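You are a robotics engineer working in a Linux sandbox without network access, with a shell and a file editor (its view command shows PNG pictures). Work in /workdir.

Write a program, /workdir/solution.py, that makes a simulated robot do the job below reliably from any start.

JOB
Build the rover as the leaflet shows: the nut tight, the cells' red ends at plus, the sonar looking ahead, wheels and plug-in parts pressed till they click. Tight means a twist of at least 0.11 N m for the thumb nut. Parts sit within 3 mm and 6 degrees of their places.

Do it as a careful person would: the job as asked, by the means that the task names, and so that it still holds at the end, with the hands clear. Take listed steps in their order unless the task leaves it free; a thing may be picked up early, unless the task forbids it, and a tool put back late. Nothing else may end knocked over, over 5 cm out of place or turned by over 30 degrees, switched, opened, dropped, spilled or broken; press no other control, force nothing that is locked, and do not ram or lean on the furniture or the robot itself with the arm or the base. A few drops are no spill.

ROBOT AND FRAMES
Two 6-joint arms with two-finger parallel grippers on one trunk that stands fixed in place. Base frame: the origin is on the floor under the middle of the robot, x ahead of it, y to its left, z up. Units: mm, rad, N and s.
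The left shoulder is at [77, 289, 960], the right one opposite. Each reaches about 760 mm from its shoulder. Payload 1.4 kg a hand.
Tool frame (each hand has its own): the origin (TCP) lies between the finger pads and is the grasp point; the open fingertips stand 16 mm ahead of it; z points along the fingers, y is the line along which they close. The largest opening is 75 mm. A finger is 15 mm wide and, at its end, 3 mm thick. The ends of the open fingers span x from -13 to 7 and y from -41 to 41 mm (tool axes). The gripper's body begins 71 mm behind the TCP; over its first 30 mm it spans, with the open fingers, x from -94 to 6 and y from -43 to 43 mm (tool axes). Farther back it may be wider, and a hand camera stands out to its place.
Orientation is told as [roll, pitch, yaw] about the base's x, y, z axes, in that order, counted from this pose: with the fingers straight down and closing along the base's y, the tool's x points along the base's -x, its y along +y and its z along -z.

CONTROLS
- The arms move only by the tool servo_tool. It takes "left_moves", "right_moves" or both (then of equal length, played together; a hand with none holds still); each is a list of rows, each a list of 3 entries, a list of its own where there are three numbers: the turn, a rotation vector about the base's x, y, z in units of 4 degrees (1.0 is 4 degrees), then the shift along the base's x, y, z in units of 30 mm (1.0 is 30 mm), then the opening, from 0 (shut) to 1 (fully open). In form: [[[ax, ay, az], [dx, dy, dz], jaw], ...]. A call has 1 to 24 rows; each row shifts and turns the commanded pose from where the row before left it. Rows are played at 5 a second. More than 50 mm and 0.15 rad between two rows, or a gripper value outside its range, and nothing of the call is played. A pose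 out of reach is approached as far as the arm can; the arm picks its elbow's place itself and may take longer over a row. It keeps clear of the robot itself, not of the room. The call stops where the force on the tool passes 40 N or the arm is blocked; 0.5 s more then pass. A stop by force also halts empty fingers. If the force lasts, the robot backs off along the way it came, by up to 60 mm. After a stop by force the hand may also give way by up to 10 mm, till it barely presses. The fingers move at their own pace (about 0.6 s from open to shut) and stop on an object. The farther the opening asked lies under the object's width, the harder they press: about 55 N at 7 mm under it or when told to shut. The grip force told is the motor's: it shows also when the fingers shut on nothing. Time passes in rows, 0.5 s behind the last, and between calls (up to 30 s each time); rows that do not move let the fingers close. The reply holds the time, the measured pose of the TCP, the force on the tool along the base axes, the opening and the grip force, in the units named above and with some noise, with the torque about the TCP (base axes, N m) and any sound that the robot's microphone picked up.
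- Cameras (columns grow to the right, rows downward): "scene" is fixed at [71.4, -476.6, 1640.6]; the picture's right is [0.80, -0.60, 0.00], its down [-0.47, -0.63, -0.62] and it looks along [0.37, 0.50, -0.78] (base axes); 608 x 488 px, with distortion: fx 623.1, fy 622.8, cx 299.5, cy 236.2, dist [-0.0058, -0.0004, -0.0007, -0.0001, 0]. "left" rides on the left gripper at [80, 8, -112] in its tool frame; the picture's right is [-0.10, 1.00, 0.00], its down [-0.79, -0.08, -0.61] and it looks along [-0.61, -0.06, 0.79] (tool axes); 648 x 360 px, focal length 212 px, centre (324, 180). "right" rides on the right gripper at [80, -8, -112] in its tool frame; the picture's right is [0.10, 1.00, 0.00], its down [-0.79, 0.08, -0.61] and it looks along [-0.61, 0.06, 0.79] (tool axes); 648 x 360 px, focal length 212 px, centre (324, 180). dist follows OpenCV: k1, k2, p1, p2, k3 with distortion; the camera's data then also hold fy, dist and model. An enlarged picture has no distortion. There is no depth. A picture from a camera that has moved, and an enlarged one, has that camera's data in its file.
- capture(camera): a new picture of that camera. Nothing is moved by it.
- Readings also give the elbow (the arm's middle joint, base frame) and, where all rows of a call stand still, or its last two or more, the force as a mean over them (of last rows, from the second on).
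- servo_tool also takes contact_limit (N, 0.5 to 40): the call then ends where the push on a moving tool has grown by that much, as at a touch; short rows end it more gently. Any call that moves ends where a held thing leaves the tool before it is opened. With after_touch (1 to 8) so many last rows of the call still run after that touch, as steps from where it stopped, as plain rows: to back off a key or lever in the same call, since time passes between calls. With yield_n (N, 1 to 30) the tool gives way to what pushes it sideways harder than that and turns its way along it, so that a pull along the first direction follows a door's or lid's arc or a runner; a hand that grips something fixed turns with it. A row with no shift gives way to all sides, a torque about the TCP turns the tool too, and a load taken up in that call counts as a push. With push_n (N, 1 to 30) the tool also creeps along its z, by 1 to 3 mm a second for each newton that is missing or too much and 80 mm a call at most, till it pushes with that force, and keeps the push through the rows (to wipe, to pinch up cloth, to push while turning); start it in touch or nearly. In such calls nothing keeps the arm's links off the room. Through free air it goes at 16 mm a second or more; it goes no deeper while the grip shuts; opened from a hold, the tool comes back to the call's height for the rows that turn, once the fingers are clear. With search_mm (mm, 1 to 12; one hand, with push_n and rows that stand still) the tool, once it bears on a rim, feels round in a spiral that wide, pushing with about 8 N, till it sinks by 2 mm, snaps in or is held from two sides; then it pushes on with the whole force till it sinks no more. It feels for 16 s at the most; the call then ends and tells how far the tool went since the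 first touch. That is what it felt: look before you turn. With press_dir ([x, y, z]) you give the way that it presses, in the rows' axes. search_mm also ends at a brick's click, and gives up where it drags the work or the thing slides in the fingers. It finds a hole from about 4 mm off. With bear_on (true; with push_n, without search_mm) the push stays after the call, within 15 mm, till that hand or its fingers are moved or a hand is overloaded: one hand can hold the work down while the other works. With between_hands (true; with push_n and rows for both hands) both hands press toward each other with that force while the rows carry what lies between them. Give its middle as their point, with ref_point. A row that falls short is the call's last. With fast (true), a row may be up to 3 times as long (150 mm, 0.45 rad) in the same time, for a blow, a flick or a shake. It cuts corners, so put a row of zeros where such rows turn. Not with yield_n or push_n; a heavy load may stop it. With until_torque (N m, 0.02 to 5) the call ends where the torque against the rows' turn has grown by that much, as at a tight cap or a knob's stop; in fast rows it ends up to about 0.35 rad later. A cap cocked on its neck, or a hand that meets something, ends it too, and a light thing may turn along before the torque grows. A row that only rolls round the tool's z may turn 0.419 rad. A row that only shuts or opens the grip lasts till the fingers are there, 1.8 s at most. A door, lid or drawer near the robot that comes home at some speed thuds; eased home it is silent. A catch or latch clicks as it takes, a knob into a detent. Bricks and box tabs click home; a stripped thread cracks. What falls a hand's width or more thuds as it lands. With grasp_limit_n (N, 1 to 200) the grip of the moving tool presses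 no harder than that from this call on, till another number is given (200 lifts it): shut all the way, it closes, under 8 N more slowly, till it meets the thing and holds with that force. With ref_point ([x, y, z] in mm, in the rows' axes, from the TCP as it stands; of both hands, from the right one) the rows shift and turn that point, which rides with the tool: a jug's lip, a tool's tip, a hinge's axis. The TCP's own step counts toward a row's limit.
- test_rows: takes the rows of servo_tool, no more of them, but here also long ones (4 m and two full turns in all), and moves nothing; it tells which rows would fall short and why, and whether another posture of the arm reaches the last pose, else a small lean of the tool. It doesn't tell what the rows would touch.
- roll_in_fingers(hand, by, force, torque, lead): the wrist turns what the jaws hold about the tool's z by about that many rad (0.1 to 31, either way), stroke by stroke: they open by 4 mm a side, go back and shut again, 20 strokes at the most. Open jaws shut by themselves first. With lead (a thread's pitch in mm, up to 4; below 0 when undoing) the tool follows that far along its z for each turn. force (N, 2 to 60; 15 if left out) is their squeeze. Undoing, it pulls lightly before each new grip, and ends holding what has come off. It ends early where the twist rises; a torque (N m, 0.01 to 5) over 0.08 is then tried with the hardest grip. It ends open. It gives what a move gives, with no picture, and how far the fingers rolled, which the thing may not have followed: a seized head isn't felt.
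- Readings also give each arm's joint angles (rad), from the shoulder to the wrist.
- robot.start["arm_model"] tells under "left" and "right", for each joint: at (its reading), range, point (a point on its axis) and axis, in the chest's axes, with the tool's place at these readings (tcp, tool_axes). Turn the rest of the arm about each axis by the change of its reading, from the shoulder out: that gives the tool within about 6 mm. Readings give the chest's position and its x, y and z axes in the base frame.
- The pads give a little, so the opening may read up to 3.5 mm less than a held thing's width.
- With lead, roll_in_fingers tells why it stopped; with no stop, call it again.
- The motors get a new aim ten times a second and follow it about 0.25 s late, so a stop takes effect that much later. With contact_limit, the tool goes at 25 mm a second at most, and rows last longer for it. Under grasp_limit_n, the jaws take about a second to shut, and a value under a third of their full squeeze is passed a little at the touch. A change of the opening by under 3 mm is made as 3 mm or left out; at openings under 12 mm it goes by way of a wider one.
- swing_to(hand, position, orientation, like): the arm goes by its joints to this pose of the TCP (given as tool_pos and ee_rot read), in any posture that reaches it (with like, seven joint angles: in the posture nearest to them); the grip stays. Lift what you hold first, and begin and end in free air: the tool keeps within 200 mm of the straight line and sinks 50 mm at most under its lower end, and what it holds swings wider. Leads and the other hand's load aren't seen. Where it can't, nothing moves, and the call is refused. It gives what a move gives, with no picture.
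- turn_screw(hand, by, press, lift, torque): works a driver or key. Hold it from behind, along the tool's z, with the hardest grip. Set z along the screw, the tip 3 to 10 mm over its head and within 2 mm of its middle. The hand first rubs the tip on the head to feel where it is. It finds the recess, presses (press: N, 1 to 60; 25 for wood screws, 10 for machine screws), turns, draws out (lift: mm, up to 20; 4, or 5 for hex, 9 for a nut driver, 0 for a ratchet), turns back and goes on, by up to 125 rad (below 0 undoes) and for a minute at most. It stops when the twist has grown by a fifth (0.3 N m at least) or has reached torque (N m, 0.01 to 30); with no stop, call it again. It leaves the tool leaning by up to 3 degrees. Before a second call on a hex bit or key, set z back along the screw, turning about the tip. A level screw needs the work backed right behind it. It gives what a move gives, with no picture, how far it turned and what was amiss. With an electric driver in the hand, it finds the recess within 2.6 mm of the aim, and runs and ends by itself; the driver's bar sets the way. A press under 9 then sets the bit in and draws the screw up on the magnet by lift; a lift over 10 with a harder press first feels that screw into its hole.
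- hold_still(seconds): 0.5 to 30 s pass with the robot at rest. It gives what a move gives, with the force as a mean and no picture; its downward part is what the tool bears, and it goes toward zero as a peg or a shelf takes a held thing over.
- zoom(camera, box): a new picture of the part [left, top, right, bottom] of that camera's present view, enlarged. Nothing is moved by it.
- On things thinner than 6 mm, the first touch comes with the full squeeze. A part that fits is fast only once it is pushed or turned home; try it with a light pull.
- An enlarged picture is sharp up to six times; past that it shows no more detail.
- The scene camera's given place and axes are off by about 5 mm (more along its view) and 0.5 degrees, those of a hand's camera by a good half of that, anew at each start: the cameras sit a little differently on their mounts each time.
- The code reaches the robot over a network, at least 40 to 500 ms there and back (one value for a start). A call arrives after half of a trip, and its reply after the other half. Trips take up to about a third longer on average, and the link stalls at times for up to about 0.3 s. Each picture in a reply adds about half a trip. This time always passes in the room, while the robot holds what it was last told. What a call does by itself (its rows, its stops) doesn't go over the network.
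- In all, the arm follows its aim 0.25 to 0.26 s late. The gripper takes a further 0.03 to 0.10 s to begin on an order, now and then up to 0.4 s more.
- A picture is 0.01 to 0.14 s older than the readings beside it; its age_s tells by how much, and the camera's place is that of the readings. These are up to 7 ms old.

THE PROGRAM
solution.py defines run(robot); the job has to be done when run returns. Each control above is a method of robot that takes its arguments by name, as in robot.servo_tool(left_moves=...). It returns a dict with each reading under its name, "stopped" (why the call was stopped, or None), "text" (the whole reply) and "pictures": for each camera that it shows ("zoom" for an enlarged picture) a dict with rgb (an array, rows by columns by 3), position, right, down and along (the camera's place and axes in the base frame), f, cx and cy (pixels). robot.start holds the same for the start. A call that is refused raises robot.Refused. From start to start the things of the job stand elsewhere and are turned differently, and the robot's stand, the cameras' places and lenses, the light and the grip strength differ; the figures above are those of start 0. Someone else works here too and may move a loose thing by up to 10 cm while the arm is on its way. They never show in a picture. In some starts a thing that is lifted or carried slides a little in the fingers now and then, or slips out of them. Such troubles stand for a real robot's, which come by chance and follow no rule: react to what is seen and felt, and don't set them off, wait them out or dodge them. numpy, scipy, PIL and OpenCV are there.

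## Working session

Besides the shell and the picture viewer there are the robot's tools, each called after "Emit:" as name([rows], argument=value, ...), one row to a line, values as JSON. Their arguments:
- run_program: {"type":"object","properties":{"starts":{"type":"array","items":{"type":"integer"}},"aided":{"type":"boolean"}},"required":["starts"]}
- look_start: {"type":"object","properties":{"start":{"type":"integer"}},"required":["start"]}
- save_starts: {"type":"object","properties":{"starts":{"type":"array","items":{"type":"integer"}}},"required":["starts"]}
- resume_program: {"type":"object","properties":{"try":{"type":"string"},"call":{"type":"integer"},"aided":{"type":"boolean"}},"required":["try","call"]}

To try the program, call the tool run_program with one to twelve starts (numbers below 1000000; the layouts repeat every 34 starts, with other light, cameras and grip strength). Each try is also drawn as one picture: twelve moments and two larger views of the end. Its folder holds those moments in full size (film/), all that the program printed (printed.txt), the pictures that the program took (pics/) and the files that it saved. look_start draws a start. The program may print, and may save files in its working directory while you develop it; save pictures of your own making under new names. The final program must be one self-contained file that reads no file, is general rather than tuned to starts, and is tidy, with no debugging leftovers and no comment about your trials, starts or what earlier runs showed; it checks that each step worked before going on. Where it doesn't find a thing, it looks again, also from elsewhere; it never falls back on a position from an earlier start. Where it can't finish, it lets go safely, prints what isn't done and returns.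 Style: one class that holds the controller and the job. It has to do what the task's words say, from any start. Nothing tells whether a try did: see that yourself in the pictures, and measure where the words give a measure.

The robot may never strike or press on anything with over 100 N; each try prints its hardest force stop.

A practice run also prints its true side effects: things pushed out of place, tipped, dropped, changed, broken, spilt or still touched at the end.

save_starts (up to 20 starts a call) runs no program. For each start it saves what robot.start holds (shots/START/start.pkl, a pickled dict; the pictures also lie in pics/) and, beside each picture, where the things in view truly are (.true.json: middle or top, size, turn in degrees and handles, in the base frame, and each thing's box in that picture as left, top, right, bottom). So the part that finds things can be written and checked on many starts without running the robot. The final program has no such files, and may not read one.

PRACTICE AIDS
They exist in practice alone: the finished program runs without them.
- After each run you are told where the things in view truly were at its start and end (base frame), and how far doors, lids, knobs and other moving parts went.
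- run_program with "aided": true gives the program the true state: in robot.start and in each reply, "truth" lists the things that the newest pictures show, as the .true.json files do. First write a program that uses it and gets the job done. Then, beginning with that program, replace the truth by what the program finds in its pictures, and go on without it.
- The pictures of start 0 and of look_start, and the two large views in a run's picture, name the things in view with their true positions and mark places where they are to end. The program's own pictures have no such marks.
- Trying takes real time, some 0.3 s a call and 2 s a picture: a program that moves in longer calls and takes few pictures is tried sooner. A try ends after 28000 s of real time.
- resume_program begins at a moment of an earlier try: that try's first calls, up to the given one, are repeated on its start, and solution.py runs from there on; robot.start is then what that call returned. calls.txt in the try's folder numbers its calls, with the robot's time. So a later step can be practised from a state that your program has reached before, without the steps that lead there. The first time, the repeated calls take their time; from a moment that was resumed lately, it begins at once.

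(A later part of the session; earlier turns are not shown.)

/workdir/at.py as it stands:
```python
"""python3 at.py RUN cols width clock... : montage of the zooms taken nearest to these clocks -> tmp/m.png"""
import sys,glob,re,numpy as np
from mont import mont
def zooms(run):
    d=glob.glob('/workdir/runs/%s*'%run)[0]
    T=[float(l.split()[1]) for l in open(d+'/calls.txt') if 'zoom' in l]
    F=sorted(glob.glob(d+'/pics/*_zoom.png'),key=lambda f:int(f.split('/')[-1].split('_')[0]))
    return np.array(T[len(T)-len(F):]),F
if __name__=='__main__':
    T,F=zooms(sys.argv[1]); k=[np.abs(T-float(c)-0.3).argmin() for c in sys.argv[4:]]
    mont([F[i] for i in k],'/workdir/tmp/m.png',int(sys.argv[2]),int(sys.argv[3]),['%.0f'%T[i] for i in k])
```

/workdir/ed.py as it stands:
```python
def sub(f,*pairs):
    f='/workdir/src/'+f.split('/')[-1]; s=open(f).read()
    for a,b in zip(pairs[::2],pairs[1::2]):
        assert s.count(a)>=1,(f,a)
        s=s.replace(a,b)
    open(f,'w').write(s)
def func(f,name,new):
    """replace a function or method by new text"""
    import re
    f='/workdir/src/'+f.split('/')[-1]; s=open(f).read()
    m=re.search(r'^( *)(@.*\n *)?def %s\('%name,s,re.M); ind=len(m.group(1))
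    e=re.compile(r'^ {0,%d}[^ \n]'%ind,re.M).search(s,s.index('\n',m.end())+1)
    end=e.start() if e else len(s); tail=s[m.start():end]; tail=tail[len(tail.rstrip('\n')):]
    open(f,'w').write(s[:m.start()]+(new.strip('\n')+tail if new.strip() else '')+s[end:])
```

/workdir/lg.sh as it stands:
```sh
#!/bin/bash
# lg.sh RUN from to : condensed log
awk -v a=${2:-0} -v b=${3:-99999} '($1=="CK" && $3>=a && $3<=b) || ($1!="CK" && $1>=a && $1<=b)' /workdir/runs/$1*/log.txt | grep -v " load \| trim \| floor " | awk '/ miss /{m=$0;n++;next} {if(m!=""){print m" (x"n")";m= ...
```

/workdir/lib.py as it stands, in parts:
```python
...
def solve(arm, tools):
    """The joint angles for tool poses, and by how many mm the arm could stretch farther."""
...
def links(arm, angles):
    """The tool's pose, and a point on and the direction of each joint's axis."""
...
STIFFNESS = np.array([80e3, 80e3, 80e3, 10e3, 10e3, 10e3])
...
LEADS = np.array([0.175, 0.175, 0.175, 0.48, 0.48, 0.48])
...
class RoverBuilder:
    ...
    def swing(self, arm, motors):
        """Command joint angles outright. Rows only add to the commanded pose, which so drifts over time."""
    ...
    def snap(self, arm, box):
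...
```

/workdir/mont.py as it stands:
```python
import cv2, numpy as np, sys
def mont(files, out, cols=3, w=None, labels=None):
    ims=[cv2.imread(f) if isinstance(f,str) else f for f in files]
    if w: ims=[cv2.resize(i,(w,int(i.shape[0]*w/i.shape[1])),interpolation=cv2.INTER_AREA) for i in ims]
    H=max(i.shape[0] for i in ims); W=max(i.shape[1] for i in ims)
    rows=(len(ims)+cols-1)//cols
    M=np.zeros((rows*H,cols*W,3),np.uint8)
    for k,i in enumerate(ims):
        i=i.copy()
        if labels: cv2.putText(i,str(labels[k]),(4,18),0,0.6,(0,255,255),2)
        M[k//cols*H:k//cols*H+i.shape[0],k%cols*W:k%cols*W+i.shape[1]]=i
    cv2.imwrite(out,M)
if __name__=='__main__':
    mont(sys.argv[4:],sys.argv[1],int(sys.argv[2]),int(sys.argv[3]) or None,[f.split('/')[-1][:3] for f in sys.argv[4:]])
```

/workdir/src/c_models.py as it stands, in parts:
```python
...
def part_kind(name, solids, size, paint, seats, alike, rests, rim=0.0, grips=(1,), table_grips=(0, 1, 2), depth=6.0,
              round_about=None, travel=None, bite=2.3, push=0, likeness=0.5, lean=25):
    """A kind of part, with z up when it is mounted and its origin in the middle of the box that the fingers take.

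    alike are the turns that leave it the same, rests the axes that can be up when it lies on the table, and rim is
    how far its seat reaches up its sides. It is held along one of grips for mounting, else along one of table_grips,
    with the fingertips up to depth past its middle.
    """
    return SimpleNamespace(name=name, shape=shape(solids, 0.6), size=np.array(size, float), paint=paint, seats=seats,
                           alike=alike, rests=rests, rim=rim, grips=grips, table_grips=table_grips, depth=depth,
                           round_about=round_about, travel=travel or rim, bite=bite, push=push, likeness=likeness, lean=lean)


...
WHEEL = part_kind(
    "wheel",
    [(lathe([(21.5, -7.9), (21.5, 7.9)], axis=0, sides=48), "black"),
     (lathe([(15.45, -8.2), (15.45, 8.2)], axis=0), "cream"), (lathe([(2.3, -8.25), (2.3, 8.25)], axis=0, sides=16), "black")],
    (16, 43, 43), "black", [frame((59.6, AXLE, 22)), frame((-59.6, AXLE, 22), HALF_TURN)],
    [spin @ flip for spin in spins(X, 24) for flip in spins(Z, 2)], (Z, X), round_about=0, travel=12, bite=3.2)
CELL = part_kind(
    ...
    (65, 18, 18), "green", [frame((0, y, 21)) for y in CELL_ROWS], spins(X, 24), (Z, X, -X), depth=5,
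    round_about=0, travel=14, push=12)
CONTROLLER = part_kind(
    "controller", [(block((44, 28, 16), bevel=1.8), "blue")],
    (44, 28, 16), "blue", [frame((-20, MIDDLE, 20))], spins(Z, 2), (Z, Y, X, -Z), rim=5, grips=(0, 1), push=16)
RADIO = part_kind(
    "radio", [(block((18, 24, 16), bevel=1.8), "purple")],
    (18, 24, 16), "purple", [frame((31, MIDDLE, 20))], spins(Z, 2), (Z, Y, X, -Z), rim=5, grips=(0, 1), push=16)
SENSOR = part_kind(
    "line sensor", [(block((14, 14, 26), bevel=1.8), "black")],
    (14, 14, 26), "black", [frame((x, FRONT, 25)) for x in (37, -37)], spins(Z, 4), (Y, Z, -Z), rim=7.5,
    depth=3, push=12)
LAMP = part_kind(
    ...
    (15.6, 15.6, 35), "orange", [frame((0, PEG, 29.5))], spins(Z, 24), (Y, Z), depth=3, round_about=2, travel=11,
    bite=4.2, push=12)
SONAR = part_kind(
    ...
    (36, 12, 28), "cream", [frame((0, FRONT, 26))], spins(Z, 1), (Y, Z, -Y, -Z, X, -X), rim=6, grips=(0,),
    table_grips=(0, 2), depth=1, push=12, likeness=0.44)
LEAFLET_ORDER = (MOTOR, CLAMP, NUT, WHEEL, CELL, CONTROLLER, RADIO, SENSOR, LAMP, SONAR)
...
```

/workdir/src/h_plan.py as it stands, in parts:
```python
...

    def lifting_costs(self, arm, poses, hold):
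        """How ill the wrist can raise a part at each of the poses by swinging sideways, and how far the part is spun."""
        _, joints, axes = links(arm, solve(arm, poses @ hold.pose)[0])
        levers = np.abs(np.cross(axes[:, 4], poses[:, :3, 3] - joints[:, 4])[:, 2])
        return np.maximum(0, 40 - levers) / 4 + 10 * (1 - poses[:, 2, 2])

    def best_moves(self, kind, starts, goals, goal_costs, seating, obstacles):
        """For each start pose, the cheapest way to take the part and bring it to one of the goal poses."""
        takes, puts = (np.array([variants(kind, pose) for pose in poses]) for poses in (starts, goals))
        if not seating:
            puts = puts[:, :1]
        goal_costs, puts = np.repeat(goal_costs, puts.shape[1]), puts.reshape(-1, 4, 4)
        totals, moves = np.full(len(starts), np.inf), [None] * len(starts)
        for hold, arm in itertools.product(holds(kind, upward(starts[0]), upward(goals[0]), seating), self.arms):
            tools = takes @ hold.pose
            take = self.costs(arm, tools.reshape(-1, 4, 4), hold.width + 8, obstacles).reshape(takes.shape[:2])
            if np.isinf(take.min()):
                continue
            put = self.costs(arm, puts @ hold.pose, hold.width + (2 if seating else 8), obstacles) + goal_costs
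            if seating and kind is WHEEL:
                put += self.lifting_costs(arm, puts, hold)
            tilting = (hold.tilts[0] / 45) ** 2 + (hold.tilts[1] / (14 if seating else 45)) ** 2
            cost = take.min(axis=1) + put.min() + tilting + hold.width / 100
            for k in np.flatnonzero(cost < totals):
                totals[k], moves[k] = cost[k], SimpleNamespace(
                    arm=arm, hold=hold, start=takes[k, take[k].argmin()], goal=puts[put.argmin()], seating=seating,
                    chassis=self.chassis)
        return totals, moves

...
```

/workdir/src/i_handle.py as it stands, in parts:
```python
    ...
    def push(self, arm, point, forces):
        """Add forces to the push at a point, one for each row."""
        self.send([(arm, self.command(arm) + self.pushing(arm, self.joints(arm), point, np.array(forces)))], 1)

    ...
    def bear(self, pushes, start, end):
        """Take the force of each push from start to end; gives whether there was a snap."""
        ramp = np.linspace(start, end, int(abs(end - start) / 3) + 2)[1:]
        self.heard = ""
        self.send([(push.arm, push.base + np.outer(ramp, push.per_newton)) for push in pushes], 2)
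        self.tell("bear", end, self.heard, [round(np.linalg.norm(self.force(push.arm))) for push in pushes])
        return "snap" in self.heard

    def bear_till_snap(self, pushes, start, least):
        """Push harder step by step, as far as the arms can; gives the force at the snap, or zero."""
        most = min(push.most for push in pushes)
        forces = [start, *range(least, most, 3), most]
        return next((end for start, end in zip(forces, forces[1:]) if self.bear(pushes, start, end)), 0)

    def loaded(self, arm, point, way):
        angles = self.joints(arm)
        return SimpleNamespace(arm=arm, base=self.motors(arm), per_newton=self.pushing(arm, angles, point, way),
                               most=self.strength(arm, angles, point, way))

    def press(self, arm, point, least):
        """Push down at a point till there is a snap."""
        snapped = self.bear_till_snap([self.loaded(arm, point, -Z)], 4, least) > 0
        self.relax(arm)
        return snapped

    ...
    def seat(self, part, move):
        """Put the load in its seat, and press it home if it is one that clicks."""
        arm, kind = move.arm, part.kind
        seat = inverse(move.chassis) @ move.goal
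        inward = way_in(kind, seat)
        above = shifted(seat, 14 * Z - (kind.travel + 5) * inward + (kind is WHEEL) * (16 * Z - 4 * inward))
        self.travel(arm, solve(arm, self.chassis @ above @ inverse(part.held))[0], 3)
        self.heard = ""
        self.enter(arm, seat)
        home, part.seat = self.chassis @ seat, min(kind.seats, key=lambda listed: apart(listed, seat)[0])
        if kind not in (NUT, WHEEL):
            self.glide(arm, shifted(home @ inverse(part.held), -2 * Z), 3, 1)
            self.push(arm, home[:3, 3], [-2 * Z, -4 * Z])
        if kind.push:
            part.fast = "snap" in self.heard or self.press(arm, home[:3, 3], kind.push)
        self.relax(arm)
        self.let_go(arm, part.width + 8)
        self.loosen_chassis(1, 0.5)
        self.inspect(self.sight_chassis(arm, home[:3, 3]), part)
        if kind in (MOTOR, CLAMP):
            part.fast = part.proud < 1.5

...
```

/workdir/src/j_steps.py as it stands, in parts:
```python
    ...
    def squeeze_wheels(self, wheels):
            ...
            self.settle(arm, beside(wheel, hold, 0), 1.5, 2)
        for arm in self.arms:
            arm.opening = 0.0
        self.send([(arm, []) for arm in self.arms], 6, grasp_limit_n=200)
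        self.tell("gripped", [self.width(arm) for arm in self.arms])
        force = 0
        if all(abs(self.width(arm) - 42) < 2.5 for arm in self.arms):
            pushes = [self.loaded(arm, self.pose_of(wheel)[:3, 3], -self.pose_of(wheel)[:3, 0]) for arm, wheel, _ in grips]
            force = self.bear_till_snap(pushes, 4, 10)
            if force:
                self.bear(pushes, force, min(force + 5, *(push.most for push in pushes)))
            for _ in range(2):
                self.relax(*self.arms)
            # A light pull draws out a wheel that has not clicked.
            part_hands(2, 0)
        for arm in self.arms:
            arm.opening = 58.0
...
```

```bash
cd /workdir; pkill -f t14.py; cat > /tmp/e.py <<'E'
from ed import *
func('h_plan.py','lifting_costs','''
    def seating_costs(self, arm, kind, poses, hold):
        """What tells against each seat: a weak push, or for a wheel, its spin and a wrist that cannot raise it by a sideways swing."""
        _, joints, axes = links(arm, solve(arm, poses @ hold.pose)[0])
        levers = np.abs(np.cross(axes, poses[:, None, :3, 3] - joints)[..., 2])
        if kind is WHEEL:
            return np.maximum(0, 40 - levers[:, 4]) / 4 + 10 * (1 - poses[:, 2, 2])
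        return np.maximum(0, 1.35 * kind.push - 1 / (levers / LEADS / STIFFNESS).max(axis=1)) / 2
''')
sub('h_plan.py','''            if seating and kind is WHEEL:
                put += self.lifting_costs(arm, puts, hold)''','''            if seating:
                put += self.seating_costs(arm, kind, puts, hold)''')
sub('c_models.py','travel=14, push=12','travel=14, push=16')
sub('c_models.py','''grips=(0, 1), push=16)
RADIO''','''grips=(0, 1), push=26)
RADIO''')
sub('c_models.py','''grips=(0, 1), push=16)
SENSOR''','''grips=(0, 1), push=24)
SENSOR''')
sub('c_models.py','depth=3, push=12','depth=3, push=26')
sub('c_models.py','bite=4.2, push=12','bite=4.2, push=18')
sub('c_models.py','depth=1, push=12','depth=1, push=26')
sub('c_models.py','with the fingertips up to depth past its middle.','with the fingertips up to depth past its middle, and clicks home under a push of about so many newtons.')
sub('i_handle.py','''    def press(self, arm, point, least):
        """Push down at a point till there is a snap."""
        snapped = self.bear_till_snap([self.loaded(arm, point, -Z)], 4, least) > 0''','''    def press(self, arm, point, usual):
        """Push down at a point till there is a snap."""
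        snapped = self.bear_till_snap([self.loaded(arm, point, -Z)], usual) > 0''')
func('i_handle.py','bear_till_snap','''
    def bear_till_snap(self, pushes, usual):
        """Push harder step by step, to twice the usual force or as far as the arms can; gives the force at the snap, or zero."""
        most = min(2 * usual, *(push.most for push in pushes))
        forces = [4, *range(usual // 2, most, 3), most]
        return next((end for start, end in zip(forces, forces[1:]) if self.bear(pushes, start, end)), 0)
''')
sub('j_steps.py','self.bear_till_snap(pushes, 4, 10)','self.bear_till_snap(pushes, WHEEL.push)')
sub('c_models.py','round_about=0, travel=12, bite=3.2','round_about=0, travel=12, bite=3.2,\n    push=28')
sub('i_handle.py','''            self.push(arm, home[:3, 3], [-2 * Z, -4 * Z])
        if kind.push:
            part.fast = "snap" in self.heard or self.press(arm, home[:3, 3], kind.push)''','''            self.push(arm, home[:3, 3], [-2 * Z, -4 * Z])
            part.fast = kind.push > 0 and ("snap" in self.heard or self.press(arm, home[:3, 3], kind.push))''')
E
PYTHONPATH=. python3 /tmp/e.py && python3 build.py && OMP_NUM_THREADS=1 timeout 200 python3 t14.py 0 && (OMP_NUM_THREADS=1 nohup python3 t14.py $(seq 1 33) > t14.out 2>&1 &)
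```

```text
0 [380. 110.] -89 -otor - nut drag l 19/19 tor:r18 [16 64] eel:ll<31> eel:ll [36, 36] ler:r<29> dio:r<32> sor:rrl sor:rl amp:rl<31> nar:ll 7s
```

Emit:
resume_program(try="056_start0", call=806)

```text
start 0: the program ran to its end; ended at 2829 s after 716 calls; force stops 0; side effects: none; picture: runs/059_start0/film.png
truly, at the start (base frame, mm): rover chassis middle [507.0, 52.0, 766.0], turned -86.0 degrees; gear motor middle [324.0, 139.0, 750.0], turned -94.0 degrees; gear motor middle [442.0, -109.0, 750.0], turned -83.0 degrees; motor clamp middle [496.0, 405.0, 746.0], turned 164.0 degrees; rover wheel middle [604.0, 314.0, 768.0], turned 172.0 degrees; round cell middle [556.0, 280.0, 755.0], turned -98.0 degrees; line sensor middle [515.0, -271.0, 747.0], turned 39.0 degrees; rover wheel middle [592.0, 235.0, 768.0], turned 172.0 degrees; round cell middle [517.0, 286.0, 755.0], turned -98.0 degrees; line sensor middle [657.0, -219.0, 747.0], turned -36.0 degrees; thumb nut middle [552.0, 157.0, 747.0], turned 19.0 degrees; rover controller middle [457.0, -218.0, 748.0], turned -76.0 degrees; radio module middle [442.0, -38.0, 748.0], turned 40.0 degrees; sonar module middle [510.0, -75.0, 750.0], turned 175.0 degrees; tail lamp middle [593.0, -98.0, 748.0], turned -86.0 degrees; wheel rest middle [563.0, 279.0, 747.0], turned -98.0 degrees
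truly, at the end (base frame, mm): rover chassis middle [430.0, 95.0, 766.0], turned -92.0 degrees; gear motor middle [501.0, 129.0, 762.0], turned 24.0 degrees; gear motor middle [498.0, 57.0, 762.0], turned -93.0 degrees; motor clamp middle [499.0, 94.0, 774.0], turned 89.0 degrees; rover wheel middle [498.0, 32.0, 762.0], turned -2.0 degrees; round cell middle [450.0, 95.0, 761.0], turned -92.0 degrees; line sensor middle [325.0, 136.0, 765.0], turned 178.0 degrees; rover wheel middle [501.0, 153.0, 762.0], turned 178.0 degrees; round cell middle [408.0, 96.0, 761.0], turned -92.0 degrees; line sensor middle [323.0, 62.0, 765.0], turned 179.0 degrees; thumb nut middle [500.0, 93.0, 788.0], turned 165.0 degrees; rover controller middle [366.0, 117.0, 760.0], turned 88.0 degrees; radio module middle [363.0, 66.0, 763.0], turned 89.0 degrees; sonar module middle [383.0, -48.0, 750.0], turned -120.0 degrees; tail lamp middle [541.0, 92.0, 770.0], turned -58.0 degrees; small propeller middle [355.0, 645.0, 746.0], turned -86.0 degrees
from /workdir/runs/056_start0/ck_839_1505.4.pkl 1505.8
Setback (mount the tail lamp): the tail lamp has turned in the fingers.
Setback (mount the sonar): the sonar is not where it was.
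Setback (mount the sonar): the sonar is not where it was.
Setback (mount the sonar): the sonar is not where it was.
Setback (mount the sonar): the sonar is not where it was.
Setback (mount the sonar): the sonar is not where it was.
Setback (mount the sonar): the sonar is not where it was.
Not done: mount the sonar, and what follows that in the leaflet.
```

```bash
cd /workdir; ./lg.sh 059 1500 2900 | grep -v " tips \| bear [0-9]* \[" | cut -c1-105; cat t14.out
```

```text
CK 839 1506 press the wheels home
1509.6 inspect wheel 0.92 190 [-1.1 -0. -0. 0.2 0.3 -0.2] loose [-1.1 -0. -0. ] sw 0.07 d 209
1509.6 inspect wheel 0.75 425 [4.3 -0.7 -0. -0. 0.4 -2.9] loose [4.6 -0.9 -0.8] sw 0.11 d 212
1554.4 gripped [42.5, 42.5]
1564.8 heard snap
1564.8 bear 29 snap [24, 25]
1590.9 inspect wheel 0.95 278 [0.1 -0.4 -0.3 -0.1 0.3 -0.1] loose [-0.2 -0.3 -1.3] sw 0.14 d 223
1590.9 inspect wheel 0.81 361 [0.4 -0.6 -0.1 0. -0.2 -0.5] loose [0.5 -0.6 -0.2] sw 0.10 d 222
CK 881 1591 mount the cell
1590.9 plan cell left SEAT [0. 0.] 18.0
1601.0 part cell 0.78 317 [2. 0.3 -0.8 0.5 -0.1 0.6] sw -0.10
1609.3 part cell 0.45 403 [0.7 -0.5 0. -0.4 0.1 -0.3] sw -0.20
1612.3 grip 18.0 16.6 [0.1 0. -1.2 0. -0.2 -0. ]
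1639.3 miss [1.3 -0.7 -9.3 -1.6 -0.4 0.4] (x6)
1639.3 force [-0.4 -2.2 5. ] [429.28 93.81]
1648.8 heard snap
1648.8 bear 14 snap [10]
1657.1 inspect cell 0.84 304 [1.2 -0.1 -1.4 -1.3 -0.5 0.3] loose [2. -0.2 -2.6] sw -0.04 d 188
CK 917 1657 mount the cell
1657.1 plan cell left SEAT [0. 0.] 18.0
1662.5 part cell 0.82 277 [-0. -5.6 -0.1 0.6 -0.1 0. ] sw -0.06
1668.9 part cell 0.57 359 [-0.1 3.1 -1.5 0.2 -0. 0.1] sw -0.29
1674.0 grip 18.0 16.6 [0.6 0. 2. -0. -1.1 -0. ]
1700.2 miss [1.1 0.4 -9.2 -1. -0.5 0.4] (x6)
1700.2 force [-1.6 0.8 4.2] [429.14 94.68]
1711.3 heard snap
1711.3 bear 17 snap [11]
1719.3 inspect cell 0.82 175 [1.2 -0.3 -2.2 -0.1 1.3 0.3] loose [2.2 -0.2 -4. ] sw -0.05 d 190
CK 953 1719 mount the controller
1719.3 plan controller right SEAT [12. 12.] 28.0
1730.9 part controller 0.96 556 [0.6 -1.2 0.4 0.1 -0.1 -0.4] sw 0.00
1737.5 part controller 0.95 556 [0.2 0.7 -0. 0.1 -0.1 -0. ] sw -0.03
1740.3 grip 28.0 27.0 [0.9 0. -0.9 0. -0.2 -0. ]
1766.2 miss [0.6 -0.2 -3.3 -0.8 -1. -0.1] (x5)
1766.2 force [-0.8 -1.3 4.8] [429.89 94.71]
1776.0 heard snap
1776.0 bear 19 snap [19]
1783.9 inspect controller 0.83 564 [0.5 -0. 0.4 -0.2 -0.6 0.1] loose [1.1 0. 1.3] sw 0.10 d 177
CK 988 1784 mount the radio
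1783.9 plan radio left SEAT [6. 6.] 18.0
1799.4 part radio 0.89 396 [-0.9 0.7 -0.1 0.1 0.1 0.4] sw -0.10
1805.9 part radio 0.88 397 [-1.9 -1.6 0. 0.2 0.2 -0.5] sw -0.09
1810.8 grip 18.0 17.3 [-0.4 0. 1. -0. 0.4 0. ]
1831.2 miss [-0.2 5.6 -10.5 2.3 -0.1 -0.2] (x4)
1831.2 force [-0.4 2.3 6.1] [429.14 93.83]
1853.4 miss [-2.7 -0.8 -6.4 -1.9 1.4 -1.8] (x5)
1853.4 force [-0.7 1. 4.5] [429.05 95.07]
1887.9 miss [-1.3 -1.2 -7.4 -0. 0.9 -0. ] (x9)
1887.9 force [0.2 -0.5 3.5] [429.42 94.67]
1916.2 inspect radio 0.64 340 [0.1 -0.4 -3.9 -0.4 -0.6 0.2] loose [0.1 -0.6 -3.6] sw 0.03 d 201
CK 1063 1916 press the radio home
1921.2 inspect radio 0.43 372 [1.8 -2.3 -2. 0.4 0.5 1.6] loose [1.2 -3.3 0.1] sw -0.00 d 185
1949.2 inspect radio 0.51 357 [1.6 -2.1 -2.1 -2. -0.3 3.4] loose [1. -3.4 0.3] sw 0.00 d 202
CK 1082 1949 mount the line sensor
1961.0 part line sensor 0.83 357 [1.6 -1.2 0.3 0.2 -0.1 -0.3] sw 0.00
1961.0 ends [65.9 0. ]
1961.0 plan line sensor right [381. 221.] [39. 51.] 14.0
1970.0 part line sensor 0.82 264 [-0.5 2.4 0.1 0. -0. 0.2] sw -0.03
1976.2 part line sensor 0.66 282 [-0.3 -0.6 0.3 0. 0. 0.1] sw -0.04
1979.1 grip 14.0 13.0 [0.4 0. 0.5 0. -0.1 0. ]
2002.2 part line sensor 0.85 362 [1.4 1.4 0.5 0.2 -0. -0.3] sw -0.06
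2002.2 plan line sensor left SEAT [0. 0.] 14.0
2016.1 part line sensor 0.91 357 [-0.2 0.2 -0. -0.1 0. -0.1] sw -0.04
2020.6 part line sensor 0.91 363 [0.2 -0.9 -0.1 -0.3 -0.1 -0.4] sw -0.03
2023.4 grip 14.0 13.0 [-0.4 0. 1.4 0. -0.3 0. ]
2043.1 miss [0.1 0.4 -7. -1.1 1.4 -0.1] (x4)
2043.1 force [0.7 -0.6 4.9] [429.37 95.63]
2057.4 heard snap
2057.4 bear 28 snap [23]
2065.4 inspect line sensor 0.79 276 [-0.1 0.1 0.1 0.1 1.2 -0.5] loose [-0.2 -0. 0.3] sw -0.04 d 189
CK 1144 2065 mount the line sensor
2076.2 part line sensor 0.58 372 [2.3 -0.6 0.5 0.1 -0. -0.4] sw 0.04
2076.2 ends [43.6 0. ]
2076.2 plan line sensor right [383. -49.] [36. 36.] 26.0
2083.1 part line sensor 0.71 377 [0.3 1. 0.7 0.3 -0. 0.6] sw 0.05
2091.2 part line sensor 0.62 377 [-1.6 -0.4 -1.1 -0.1 0.2 -1.8] sw -0.04
2098.6 grip 26.0 25.2 [1.4 0. 1.1 0. 0.2 -0. ]
2118.6 part line sensor 0.70 377 [3.4 2.4 0.4 0.2 -0.1 0.4] sw 0.03
2118.6 plan line sensor right [381. 223.] [39. 51.] 14.0
2126.0 part line sensor 0.89 264 [-2.3 -2.5 0. 0. -0. -0.4] sw -0.04
2130.3 part line sensor 0.78 272 [-0.1 -0.2 0.1 0. -0.1 0.1] sw -0.04
2133.1 grip 14.0 13.0 [-0.3 0. 0.2 -0. 0.2 0. ]
2157.2 part line sensor 0.83 357 [1.3 1.8 0.8 0.2 -0. 0.3] sw -0.06
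2157.2 plan line sensor left SEAT [0. 0.] 14.0
2171.2 part line sensor 0.92 357 [0.9 -0. 0.1 -0.2 -0.1 0.2] sw -0.04
2179.5 part line sensor 0.92 362 [-1. -0.8 -0.2 -0.3 -0. -0.7] sw 0.00
2184.5 grip 14.0 13.0 [-0.7 0. -1. -0. -0.5 0. ]
2207.4 miss [-0.1 0.3 -7.3 -1.7 1.1 -0.5] (x5)
2207.4 force [-0.5 -0.1 4.7] [429.03 95.79]
2235.9 heard snap
2238.0 inspect line sensor 0.83 277 [-0.1 -0.1 0.3 -0.3 0.5 -0.6] loose [-0.1 -0.5 0.9] sw -0.10 d 188
CK 1237 2238 press the line sensor home
2242.7 inspect line sensor 0.88 264 [-0. 0. 0.2 0.6 0.2 0.6] loose [0.4 0.5 -0.9] sw -0.04 d 190
2274.6 inspect line sensor 0.87 261 [0. -0. 0.2 0.3 -0.3 0.7] loose [0.4 0.4 -0.9] sw -0.05 d 207
CK 1258 2275 mount the tail lamp
2274.6 plan tail lamp right [383. -49.] [24. 24.] 35.0
2288.0 part tail lamp 0.87 305 [-0.9 -1.8 0.9 -0.2 -0. -0.4] sw -0.00
2300.4 part tail lamp 0.74 311 [-0.7 1.4 0.6 -0.1 -0. 0. ] sw 0.00
2305.3 grip 35.0 34.2 [0.3 0. 2.1 0. -0.2 -0. ]
2325.0 part tail lamp 0.88 312 [2.3 2.2 0.3 0.1 -0. 1.4] sw 0.00
2325.0 plan tail lamp right [383. -49.] [48. 42.] 15.6
2331.8 part tail lamp 0.68 180 [-0.3 -1.3 0.3 -0.2 0.1 0.3] sw 0.09
2336.6 part tail lamp 0.11 132 [4.2 -1.3 0.9 -0.1 0. 1.4] sw -0.04
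2339.4 grip 15.6 14.4 [-0.3 0. 0.8 0. -0.5 -0. ]
2363.1 part tail lamp 0.91 129 [3. 1.9 0.1 -0. -0. 0.7] sw 0.08
2363.1 plan tail lamp left SEAT [12. 12.] 15.6
2375.4 part tail lamp 0.83 230 [-1.4 2.4 0.2 -0.1 0.1 -2.2] sw 0.07
2382.0 part tail lamp 0.57 276 [-1.1 -1.3 -0.5 -0.3 -0.2 0.1] sw -0.02
2391.1 grip 15.6 15.1 [-2.3 0. -0.6 -0. -0.7 0. ]
2417.5 miss [-0.6 -0.8 -0.4 1.4 0.9 -0.1] (x7)
2424.2 recover
2448.8 part tail lamp 0.82 190 [0.8 -0.9 0.5 0.2 -0. -2.5] sw 0.17
CK 1353 2454 mount the tail lamp
2453.5 plan tail lamp left SEAT [12. 12.] 15.6
2458.9 part tail lamp 0.81 212 [-2.3 0. 0.6 0.1 0.4 0.8] sw 0.12
2465.6 part tail lamp 0.47 275 [0.7 -0.5 0.2 -0.2 -0.1 0. ] sw 0.08
2468.6 grip 15.6 14.8 [-1.7 0. 0.5 -0. -0.2 -0. ]
2495.6 miss [0.2 -0.6 -1.2 -0.4 0.6 -0. ] (x6)
2495.6 force [-4. 1.4 4.1] [430.35 93.94]
2524.7 miss [-0.8 -0.8 -1.4 -0.3 0. 0.2] (x7)
2524.7 force [2.9 -2.6 9.1] [431.38 94.12]
2544.3 miss [-0.6 -0.9 -1.1 -0.8 0.3 0.1] (x4)
2544.3 force [1.3 -1.6 8.2] [431.45 93.64]
2570.3 miss [-0. 1.5 -10.3 -1.2 0.3 0.1] (x6)
2570.3 force [-0.4 0.4 4.5] [431.3 92.69]
2579.4 heard snap
2579.4 bear 15 snap [15]
2587.8 inspect tail lamp 0.81 178 [-0.3 0.3 1.3 0.4 -0.4 0.1] loose [-0.7 -1. 3.1] sw -0.01 d 180
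CK 1430 2588 mount the sonar
2599.6 part sonar 0.58 621 [4.4 -1.7 0.8 -0. -0.1 -0.5] sw 0.06
2599.6 ends [18. -33.3]
2599.6 plan sonar right [383. -49.] [12. 12.] 28.0
2606.8 part sonar 0.59 555 [-1.3 2.5 0.5 0.1 -0.1 0.4] sw 0.07
2619.6 part sonar 0.55 508 [0.2 -0.1 1. 0.2 -0.1 -0. ] sw 0.03
2622.6 grip 28.0 27.0 [0.2 0. 1.2 0. 0. -0. ]
2645.1 part sonar 0.69 555 [1.4 2.5 0.5 0.4 -0.3 -0.2] sw 0.04
2651.4 part sonar 0.48 641 [-3.3 -1.7 -0.5 0. 0.1 0.3] sw -0.01
2651.4 ends [-10.7 -22.6]
2651.4 plan sonar left [381. 221.] [51. 39.] 36.0
2664.9 part sonar 0.41 610 [2.3 0.5 0.4 0. -0.2 -0.2] sw 0.00
2664.9 recover
CK 1472 2676 find the sonar
2680.6 clue sonar 0.83 [384. -47. 755.] [0.01 1. -0.01]
CK 1477 2681 mount the sonar
2694.1 part sonar 0.42 585 [-1.6 -0.8 0.3 0.3 0.1 -0.2] sw -0.03
2694.1 part sonar 0.41 611 [-0.5 -1.4 -0.2 0.2 -0.1 -0.1] sw -0.02
2694.1 recover
CK 1489 2710 find the sonar
2714.4 clue sonar 0.81 [384. -47. 755.] [0. 1. 0.]
CK 1494 2714 mount the sonar
2721.9 part sonar 0.42 621 [-2.2 -1.6 -0.4 0.3 -0.2 -0.5] sw -0.01
2721.9 part sonar 0.43 642 [-2.2 -1.6 -0.4 0.3 -0.2 -0.4] sw -0.02
2721.9 recover
CK 1501 2732 find the sonar
2736.5 clue sonar 0.84 [384. -47. 756.] [-0. 1. -0.]
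CK 1506 2736 mount the sonar
2745.4 part sonar 0.47 659 [-2.5 -3.1 0.1 0.1 -0.1 -0.3] sw 0.00
2745.4 ends [-18. -31.1]
2745.4 plan sonar left [381. 223.] [51. 39.] 36.0
2750.8 part sonar 0.44 608 [0.2 1. -0.2 -0. -0.1 -0.1] sw -0.04
2750.8 recover
CK 1517 2762 find the sonar
2766.6 clue sonar 0.83 [383. -48. 756.] [-0. 1. 0.01]
CK 1522 2767 mount the sonar
2774.8 part sonar 0.51 650 [0.7 -0.1 -0. 0.1 -0.2 0. ] sw 0.01
2774.8 ends [-12.9 -24.7]
2774.8 plan sonar left [381. 223.] [51. 39.] 36.0
2779.6 part sonar 0.43 608 [-1.5 -1.1 0.1 0. -0.1 -0.2] sw -0.02
2779.6 recover
CK 1533 2790 find the sonar
2795.8 clue sonar 0.74 [383. -48. 756.] [0. 1. -0.]
CK 1538 2796 mount the sonar
2802.1 part sonar 0.42 612 [-2.6 -1.5 0. 0.3 0.1 -0.3] sw -0.02
2802.1 part sonar 0.43 651 [-2.3 -1.6 -0.2 0.2 -0. -0.3] sw -0.02
2802.1 recover
CK 1546 2814 find the sonar
2818.0 clue sonar 0.81 [385. -47. 757.] [0. 1. -0.]
1 [380. 100.] -89 -lamp -nsor drag l 12/12 tor:r18 [16 64] eel:l<31> [36, 36] ler:r<29> sor:rl sor:ll amp:ll<30> nar:rl 4s
2 [380. 100.] -89 drag l 17/17 tor:r18 [16 64] eel:l<31> [36, 36] ler:rl dio:r<32> sor:ll sor:rr<34> amp:rrl<30> nar:rl 6s
3 [380. 200.] 89 drag l 18/18 nut:ll [16 63] eel:l24 eel:ll [43, 31] ell:l12 ell:l24 dio:rl sor:rl<34> sor:rll<32> amp:rrl nar:rl<33> 8s
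4 [380. 100.] -89 -cell -cell drag l 12/12 tor:r18 amp:l12 nut:ll [16 64] eel:l<31> [36, 36] ell:r<29> dio:r<32> sor:rll sor:ll amp:FAIL nar:rl 13s
5 [ 380. -100.] -89 -otor -nsor -ller drag r 34/34 amp:l24 nut:lr [16 51] eel:lr<31> eel:lr [36, 36] ell:l<29> ell:l18<27> sor:rr sor:rr amp:rr<30> nar:rr 7s
6 [380.  90.] -89 -otor -heel - nut drag l 14/14 tor:l12 tor:r18 [16 64] eel:l<31> [36, 36] ler:l18 dio:r<33> sor:rlr sor:rrl amp:rl<30> nar:rl 7s
7 [380. 100.] -89 drag l 8/8 tor:r18 [16 64] eel:l<31> [36, 36] ler:r<29> dio:r<32> sor:rll sor:lll amp:ll<30> nar:rll 7s
8 [380. -80.] -89 -nsor drag l 9/9 tor:r12 tor:r18 amp:l18 nut:lr [16 51] eel:lr eel:lr<30> [36, 36] ell:l<30> ell:l<28> ler:r18 sor:rl sor:rlr amp:rlr<30> nar:rr 9s
9 [ 370. -110.] -89 -onar drag r 3/3 [16 51] eel:lr<32> eel:lr [37, 36] ell:l<29> ell:l18<27> sor:rr sor:rlr amp:rrr<31> nar:rr 9s
10 [380. 100.] -89 drag l 5/5 amp:ll [16 64] eel:l<31> [36, 36] ler:r18<29> dio:r<32> sor:ll sor:lll amp:rl<30> nar:rl 5s
11 [380. 100.] -89 -nsor drag l 6/6 amp:ll nut:ll [16 64] eel:l<31> [36, 36] ler:r<29> dio:r<32> sor:lll sor:rl amp:rll<30> nar:rl 10s
12 [380. 110.] -89 -otor - nut -ller drag l 17/17 tor:r18 tor:l24 [16 64] eel:l<31> [36, 36] dio:r<32> sor:lrl sor:ll amp:rl<31> nar:rl 6s
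13 [350.  60.] -89 -ller drag l 10/10 [16 51] eel:l<31> [37, 39] sor:rl sor:rl amp:rll<31> nar:rrl 7s
14 [339. -85.] -100 drag r 1/1 amp:r12 nut:lr [16 57] eel:l<29> eel:l12<25> [34, 34] ell:l<31> ell:l<29> sor:ll sor:lr amp:rr<33> nar:FAIL 8s
15 [350.  80.] -89 -lamp -ller drag r 6/6 tor:ll amp:r12 [16 51] eel:l<32> [39, 39] sor:ll sor:rl amp:ll<32> nar:rrl 6s
16 [ 360. -100.] -89 -ller drag r 7/7 tor:r18 [16 51] eel:r24<32> eel:lr [38, 38] ell:l<29> ell:l12<28> sor:rl sor:rr amp:rr<32> nar:rr 5s
17 [350. -80.] -89 -otor -ller drag r 12/12 [16 51] eel:l12<25> eel:l<30> [39, 39] ell:l<31> ell:l<29> sor:rr sor:rlr amp:rr<32> nar:rl<34> 6s
18 [ 350. -120.] -89 drag r 4/4 amp:l24 nut:FAIL [16 48] eel:r24<34> eel:lr [38, 39] ell:l<29> ell:l12<27> sor:lr sor:rr amp:rrr<33> nar:rlr 14s
19 [360.  80.] -89 -otor -onar drag l 4/4 [16 51] eel:l<31> [38, 38] ler:rl sor:rr sor:rl amp:ll<31> nar:rl 5s
20 [380. 100.] -89 -otor drag r 20/20 tor:r18 [16 64] eel:l<31> [36, 36] ler:l18 dio:r<32> sor:ll sor:rll amp:rll<30> nar:rl 7s
21 [380. 100.] -89 -otor drag l 22/22 tor:r18 nut:ll [16 64] eel:l<31> [36, 36] ler:l18 dio:r<32> sor:rll sor:rrl amp:rl<30> nar:rl 9s
22 [380. -80.] -89 -ller drag l 4/4 tor:l12 amp:l18 nut:lr [16 51] eel:lr eel:lr<30> [36, 36] ell:l<30> ell:l<28> dio:FAIL sor:rll sor:rrr amp:rrr<30> nar:rrr 18s
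23 [380. 100.] -89 drag l 14/14 tor:r18 nut:ll [16 64] eel:l<31> [36, 36] ler:r<29> dio:r24<32> sor:rl sor:FAIL amp:rll<30> nar:rl 11s
24 [380. 100.] -89 -adio -onar drag l 12/12 tor:r18 [16 64] eel:ll<31> eel:ll [36, 36] ler:r<29> sor:lll sor:rll amp:rll<30> nar:ll 10s
25 [380.  80.] -89 drag l 8/8 tor:r12 [16 51] eel:ll eel:ll<30> [36, 36] ler:r<31> dio:r24<34> sor:rr sor:FAIL amp:rl<30> nar:rll 11s
26 [ 380. -200.] 89 -otor -ller -lamp drag r 23/23 amp:l24 nut:lr [16 51] eel:lr eel:lr [31, 43] ell:r18 ell:lr sor:lr<34> sor:rrr<32> amp:lrr nar:rrr<33> 11s
27 [380. -80.] -89 drag r 4/4 tor:l12 amp:l18 nut:lr [16 51] eel:lr eel:lr<30> [36, 36] ell:l<30> ell:l<28> ler:l<33> sor:rl sor:rlr amp:rr<30> nar:rr 6s
28 [ 380. -100.] -89 drag r 10/10 tor:l18 amp:r12 nut:lr [16 51] eel:lr<31> eel:lr [36, 36] ell:l<29> ell:l18<27> sor:rlr sor:rr amp:rr<30> nar:rr 6s
29 [ 380. -110.] -89 drag r 4/4 tor:l18 nut:rr [16 51] eel:lr<31> eel:lr [36, 36] ell:l12<28> ell:l18<27> ler:FAIL dio:FAIL sor:rlr sor:rlr amp:rlr<31> nar:rr 21s
30 [ 380. -160.] 89 drag r 10/10 tor:l12 amp:r18 nut:rr [16 43] eel:lr eel:lr [32, 42] ell:l18<26> ell:lr dio:r<34> sor:rrr<33> sor:rr<31> amp:rll<28> nar:rr<32> 9s
31 [ 380. -100.] -90 -otor -nsor -adio -onar drag r 35/35 tor:l18 amp:l24 nut:rr [16 51] eel:lr<31> eel:lr [36, 36] ell:l<29> ell:l18<27> dio:l<29> sor:rr sor:lrr amp:rr<30> nar:lr 9s
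32 [ 380. -100.] -89 -otor -nsor -ller -onar drag r 15/15 tor:l18 amp:l24 nut:lr [16 51] eel:lr<31> eel:lr [36, 36] ell:l<29> ell:l18<27> sor:rrr sor:lrr amp:rlr<30> nar:rlr 13s
33 [380. 100.] -89 -otor drag r 25/25 tor:r18 nut:ll [16 64] eel:ll<31> eel:ll [36, 36] ler:r<29> dio:r<32> sor:rl sor:rl amp:rl<30> nar:rrl 7s
```

```bash
cd /workdir; awk '$1>=1810 && $1<=1950' runs/059_start0/log.txt | grep -v " trim " | sed 's/  */ /g' | cut -c1-90 | awk '/ load /{l=$4" "$6$7$8$9$10$11$12$13; next} / miss /{print $0" | "l; next} {print}' | head -60; python3 at.py 059 4 400 1811 1816 1828 1831 1840 1853 1888 1916
```

```text
1810.8 grip 18.0 17.3 [-0.4 0. 1. -0. 0.4 0. ]
1818.5 miss [-4.6 2.2 19.4 0.1 0.2 -0. ] | 0.53 [-0.3-0.0.2-0.2-0.5-0.1]sw-0.07
1821.4 miss [-4.2 0.1 2.5 -0.4 0.8 -0.3] | 0.50 [-0.10.10.-0.6-0.30.3]sw0.04
1824.5 miss [ 0.7 0.2 0.5 -0.7 -0.4 -0.1] | 0.46 [-0.10.10.-0.4-0.20.2]sw-0.03
1831.2 miss [ -0.2 5.6 -10.5 2.3 -0.1 -0.2] | 0.69 [0.0.0.-0.-0.0.]sw
1831.2 force [-0.4 2.3 6.1] [429.14 93.83]
1837.7 miss [-0.2 -1.3 2.8 0.1 0.3 -0.1] | 0.56 [1.5-0.6-0.9-0.-0.1-0.2]sw
1840.7 miss [ 1.2 -0.7 0.1 -2. -0.2 -0.1] | 0.66 [1.5-0.6-1.10.31.8-0.2]sw
1843.7 miss [ 0.7 -0.4 -0.1 -2.1 0.1 0.4] | 0.62 [1.5-0.5-1.10.22.-0.7]sw
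1846.7 miss [-0.5 0.2 -0.3 0.9 0.3 -0.3] | 0.48 [1.5-0.5-1.0.2-0.8-0.3]sw
1853.4 miss [-2.7 -0.8 -6.4 -1.9 1.4 -1.8] | 0.54 [0.50.3-0.20.41.10.9]sw
1853.4 force [-0.7 1. 4.5] [429.05 95.07]
1859.9 miss [-0.9 -0.7 2. 1.6 0.4 1. ] | 0.54 [1.5-0.5-0.9-0.-0.6-0.4]sw
1863.1 miss [-0.8 -0. -2.9 0.7 1.2 -0.5] | 0.50 [0.1-0.3-0.1-0.60.2-0.]
1866.2 miss [ 1.1 -2. 0.4 0.9 -0.2 -0.6] | 0.67 [1.6-0.6-1.10.3-0.-0.]
1869.2 miss [ 0.7 -1.4 0.5 1.1 -0.1 0.2] | 0.61 [1.5-0.6-1.0.4-0.1-0.2]sw
1872.2 miss [ 0.1 -0.9 0.5 -0.6 0.2 0.6] | 0.58 [1.5-0.6-1.10.21.8-0.5]sw
1875.1 miss [-0.6 0.9 0.5 2.6 0.4 -0.4] | 0.55 [1.5-0.6-1.0.2-0.9-0.3]sw
1878.1 miss [-1.7 1. -2.2 2. 0.7 -1.2] | 0.48 [-0.2-0.40.10.1-0.70.3]sw-0.14
1881.2 miss [ 0.9 -0.1 1.9 -0.2 -0.1 0.5] | 0.61 [1.5-0.6-1.10.31.6-0.7]sw
1887.9 miss [-1.3 -1.2 -7.4 -0. 0.9 -0. ] | 0.69 [0.1-0.0.10.50.3-0.2]sw
1887.9 force [ 0.2 -0.5 3.5] [429.42 94.67]
1893.3 bear 12 [10]
1895.0 bear 15 [13]
1896.7 bear 18 [15]
1898.3 bear 21 [17]
1900.0 bear 24 [21]
1901.6 bear 27 [24]
1903.2 bear 30 [26]
1904.9 bear 33 [29]
1906.5 bear 36 [30]
1908.2 bear 39 [31]
1916.2 inspect radio 0.64 340 [ 0.1 -0.4 -3.9 -0.4 -0.6 0.2] loose [ 0.1 -0.6 -3.6] sw 0.0
1921.2 inspect radio 0.43 372 [ 1.8 -2.3 -2. 0.4 0.5 1.6] loose [ 1.2 -3.3 0.1] sw -0.00 d
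1930.0 bear 12 [12]
1931.6 bear 15 [14]
1933.3 bear 18 [17]
1934.9 bear 21 [21]
1936.5 bear 24 [22]
1938.2 bear 27 [25]
1939.9 bear 30 [27]
1941.6 bear 33 [29]
1943.3 bear 36 [31]
1944.9 bear 39 [34]
1949.2 inspect radio 0.51 357 [ 1.6 -2.1 -2.1 -2. -0.3 3.4] loose [ 1. -3.4 0.3] sw 0.00 d
```

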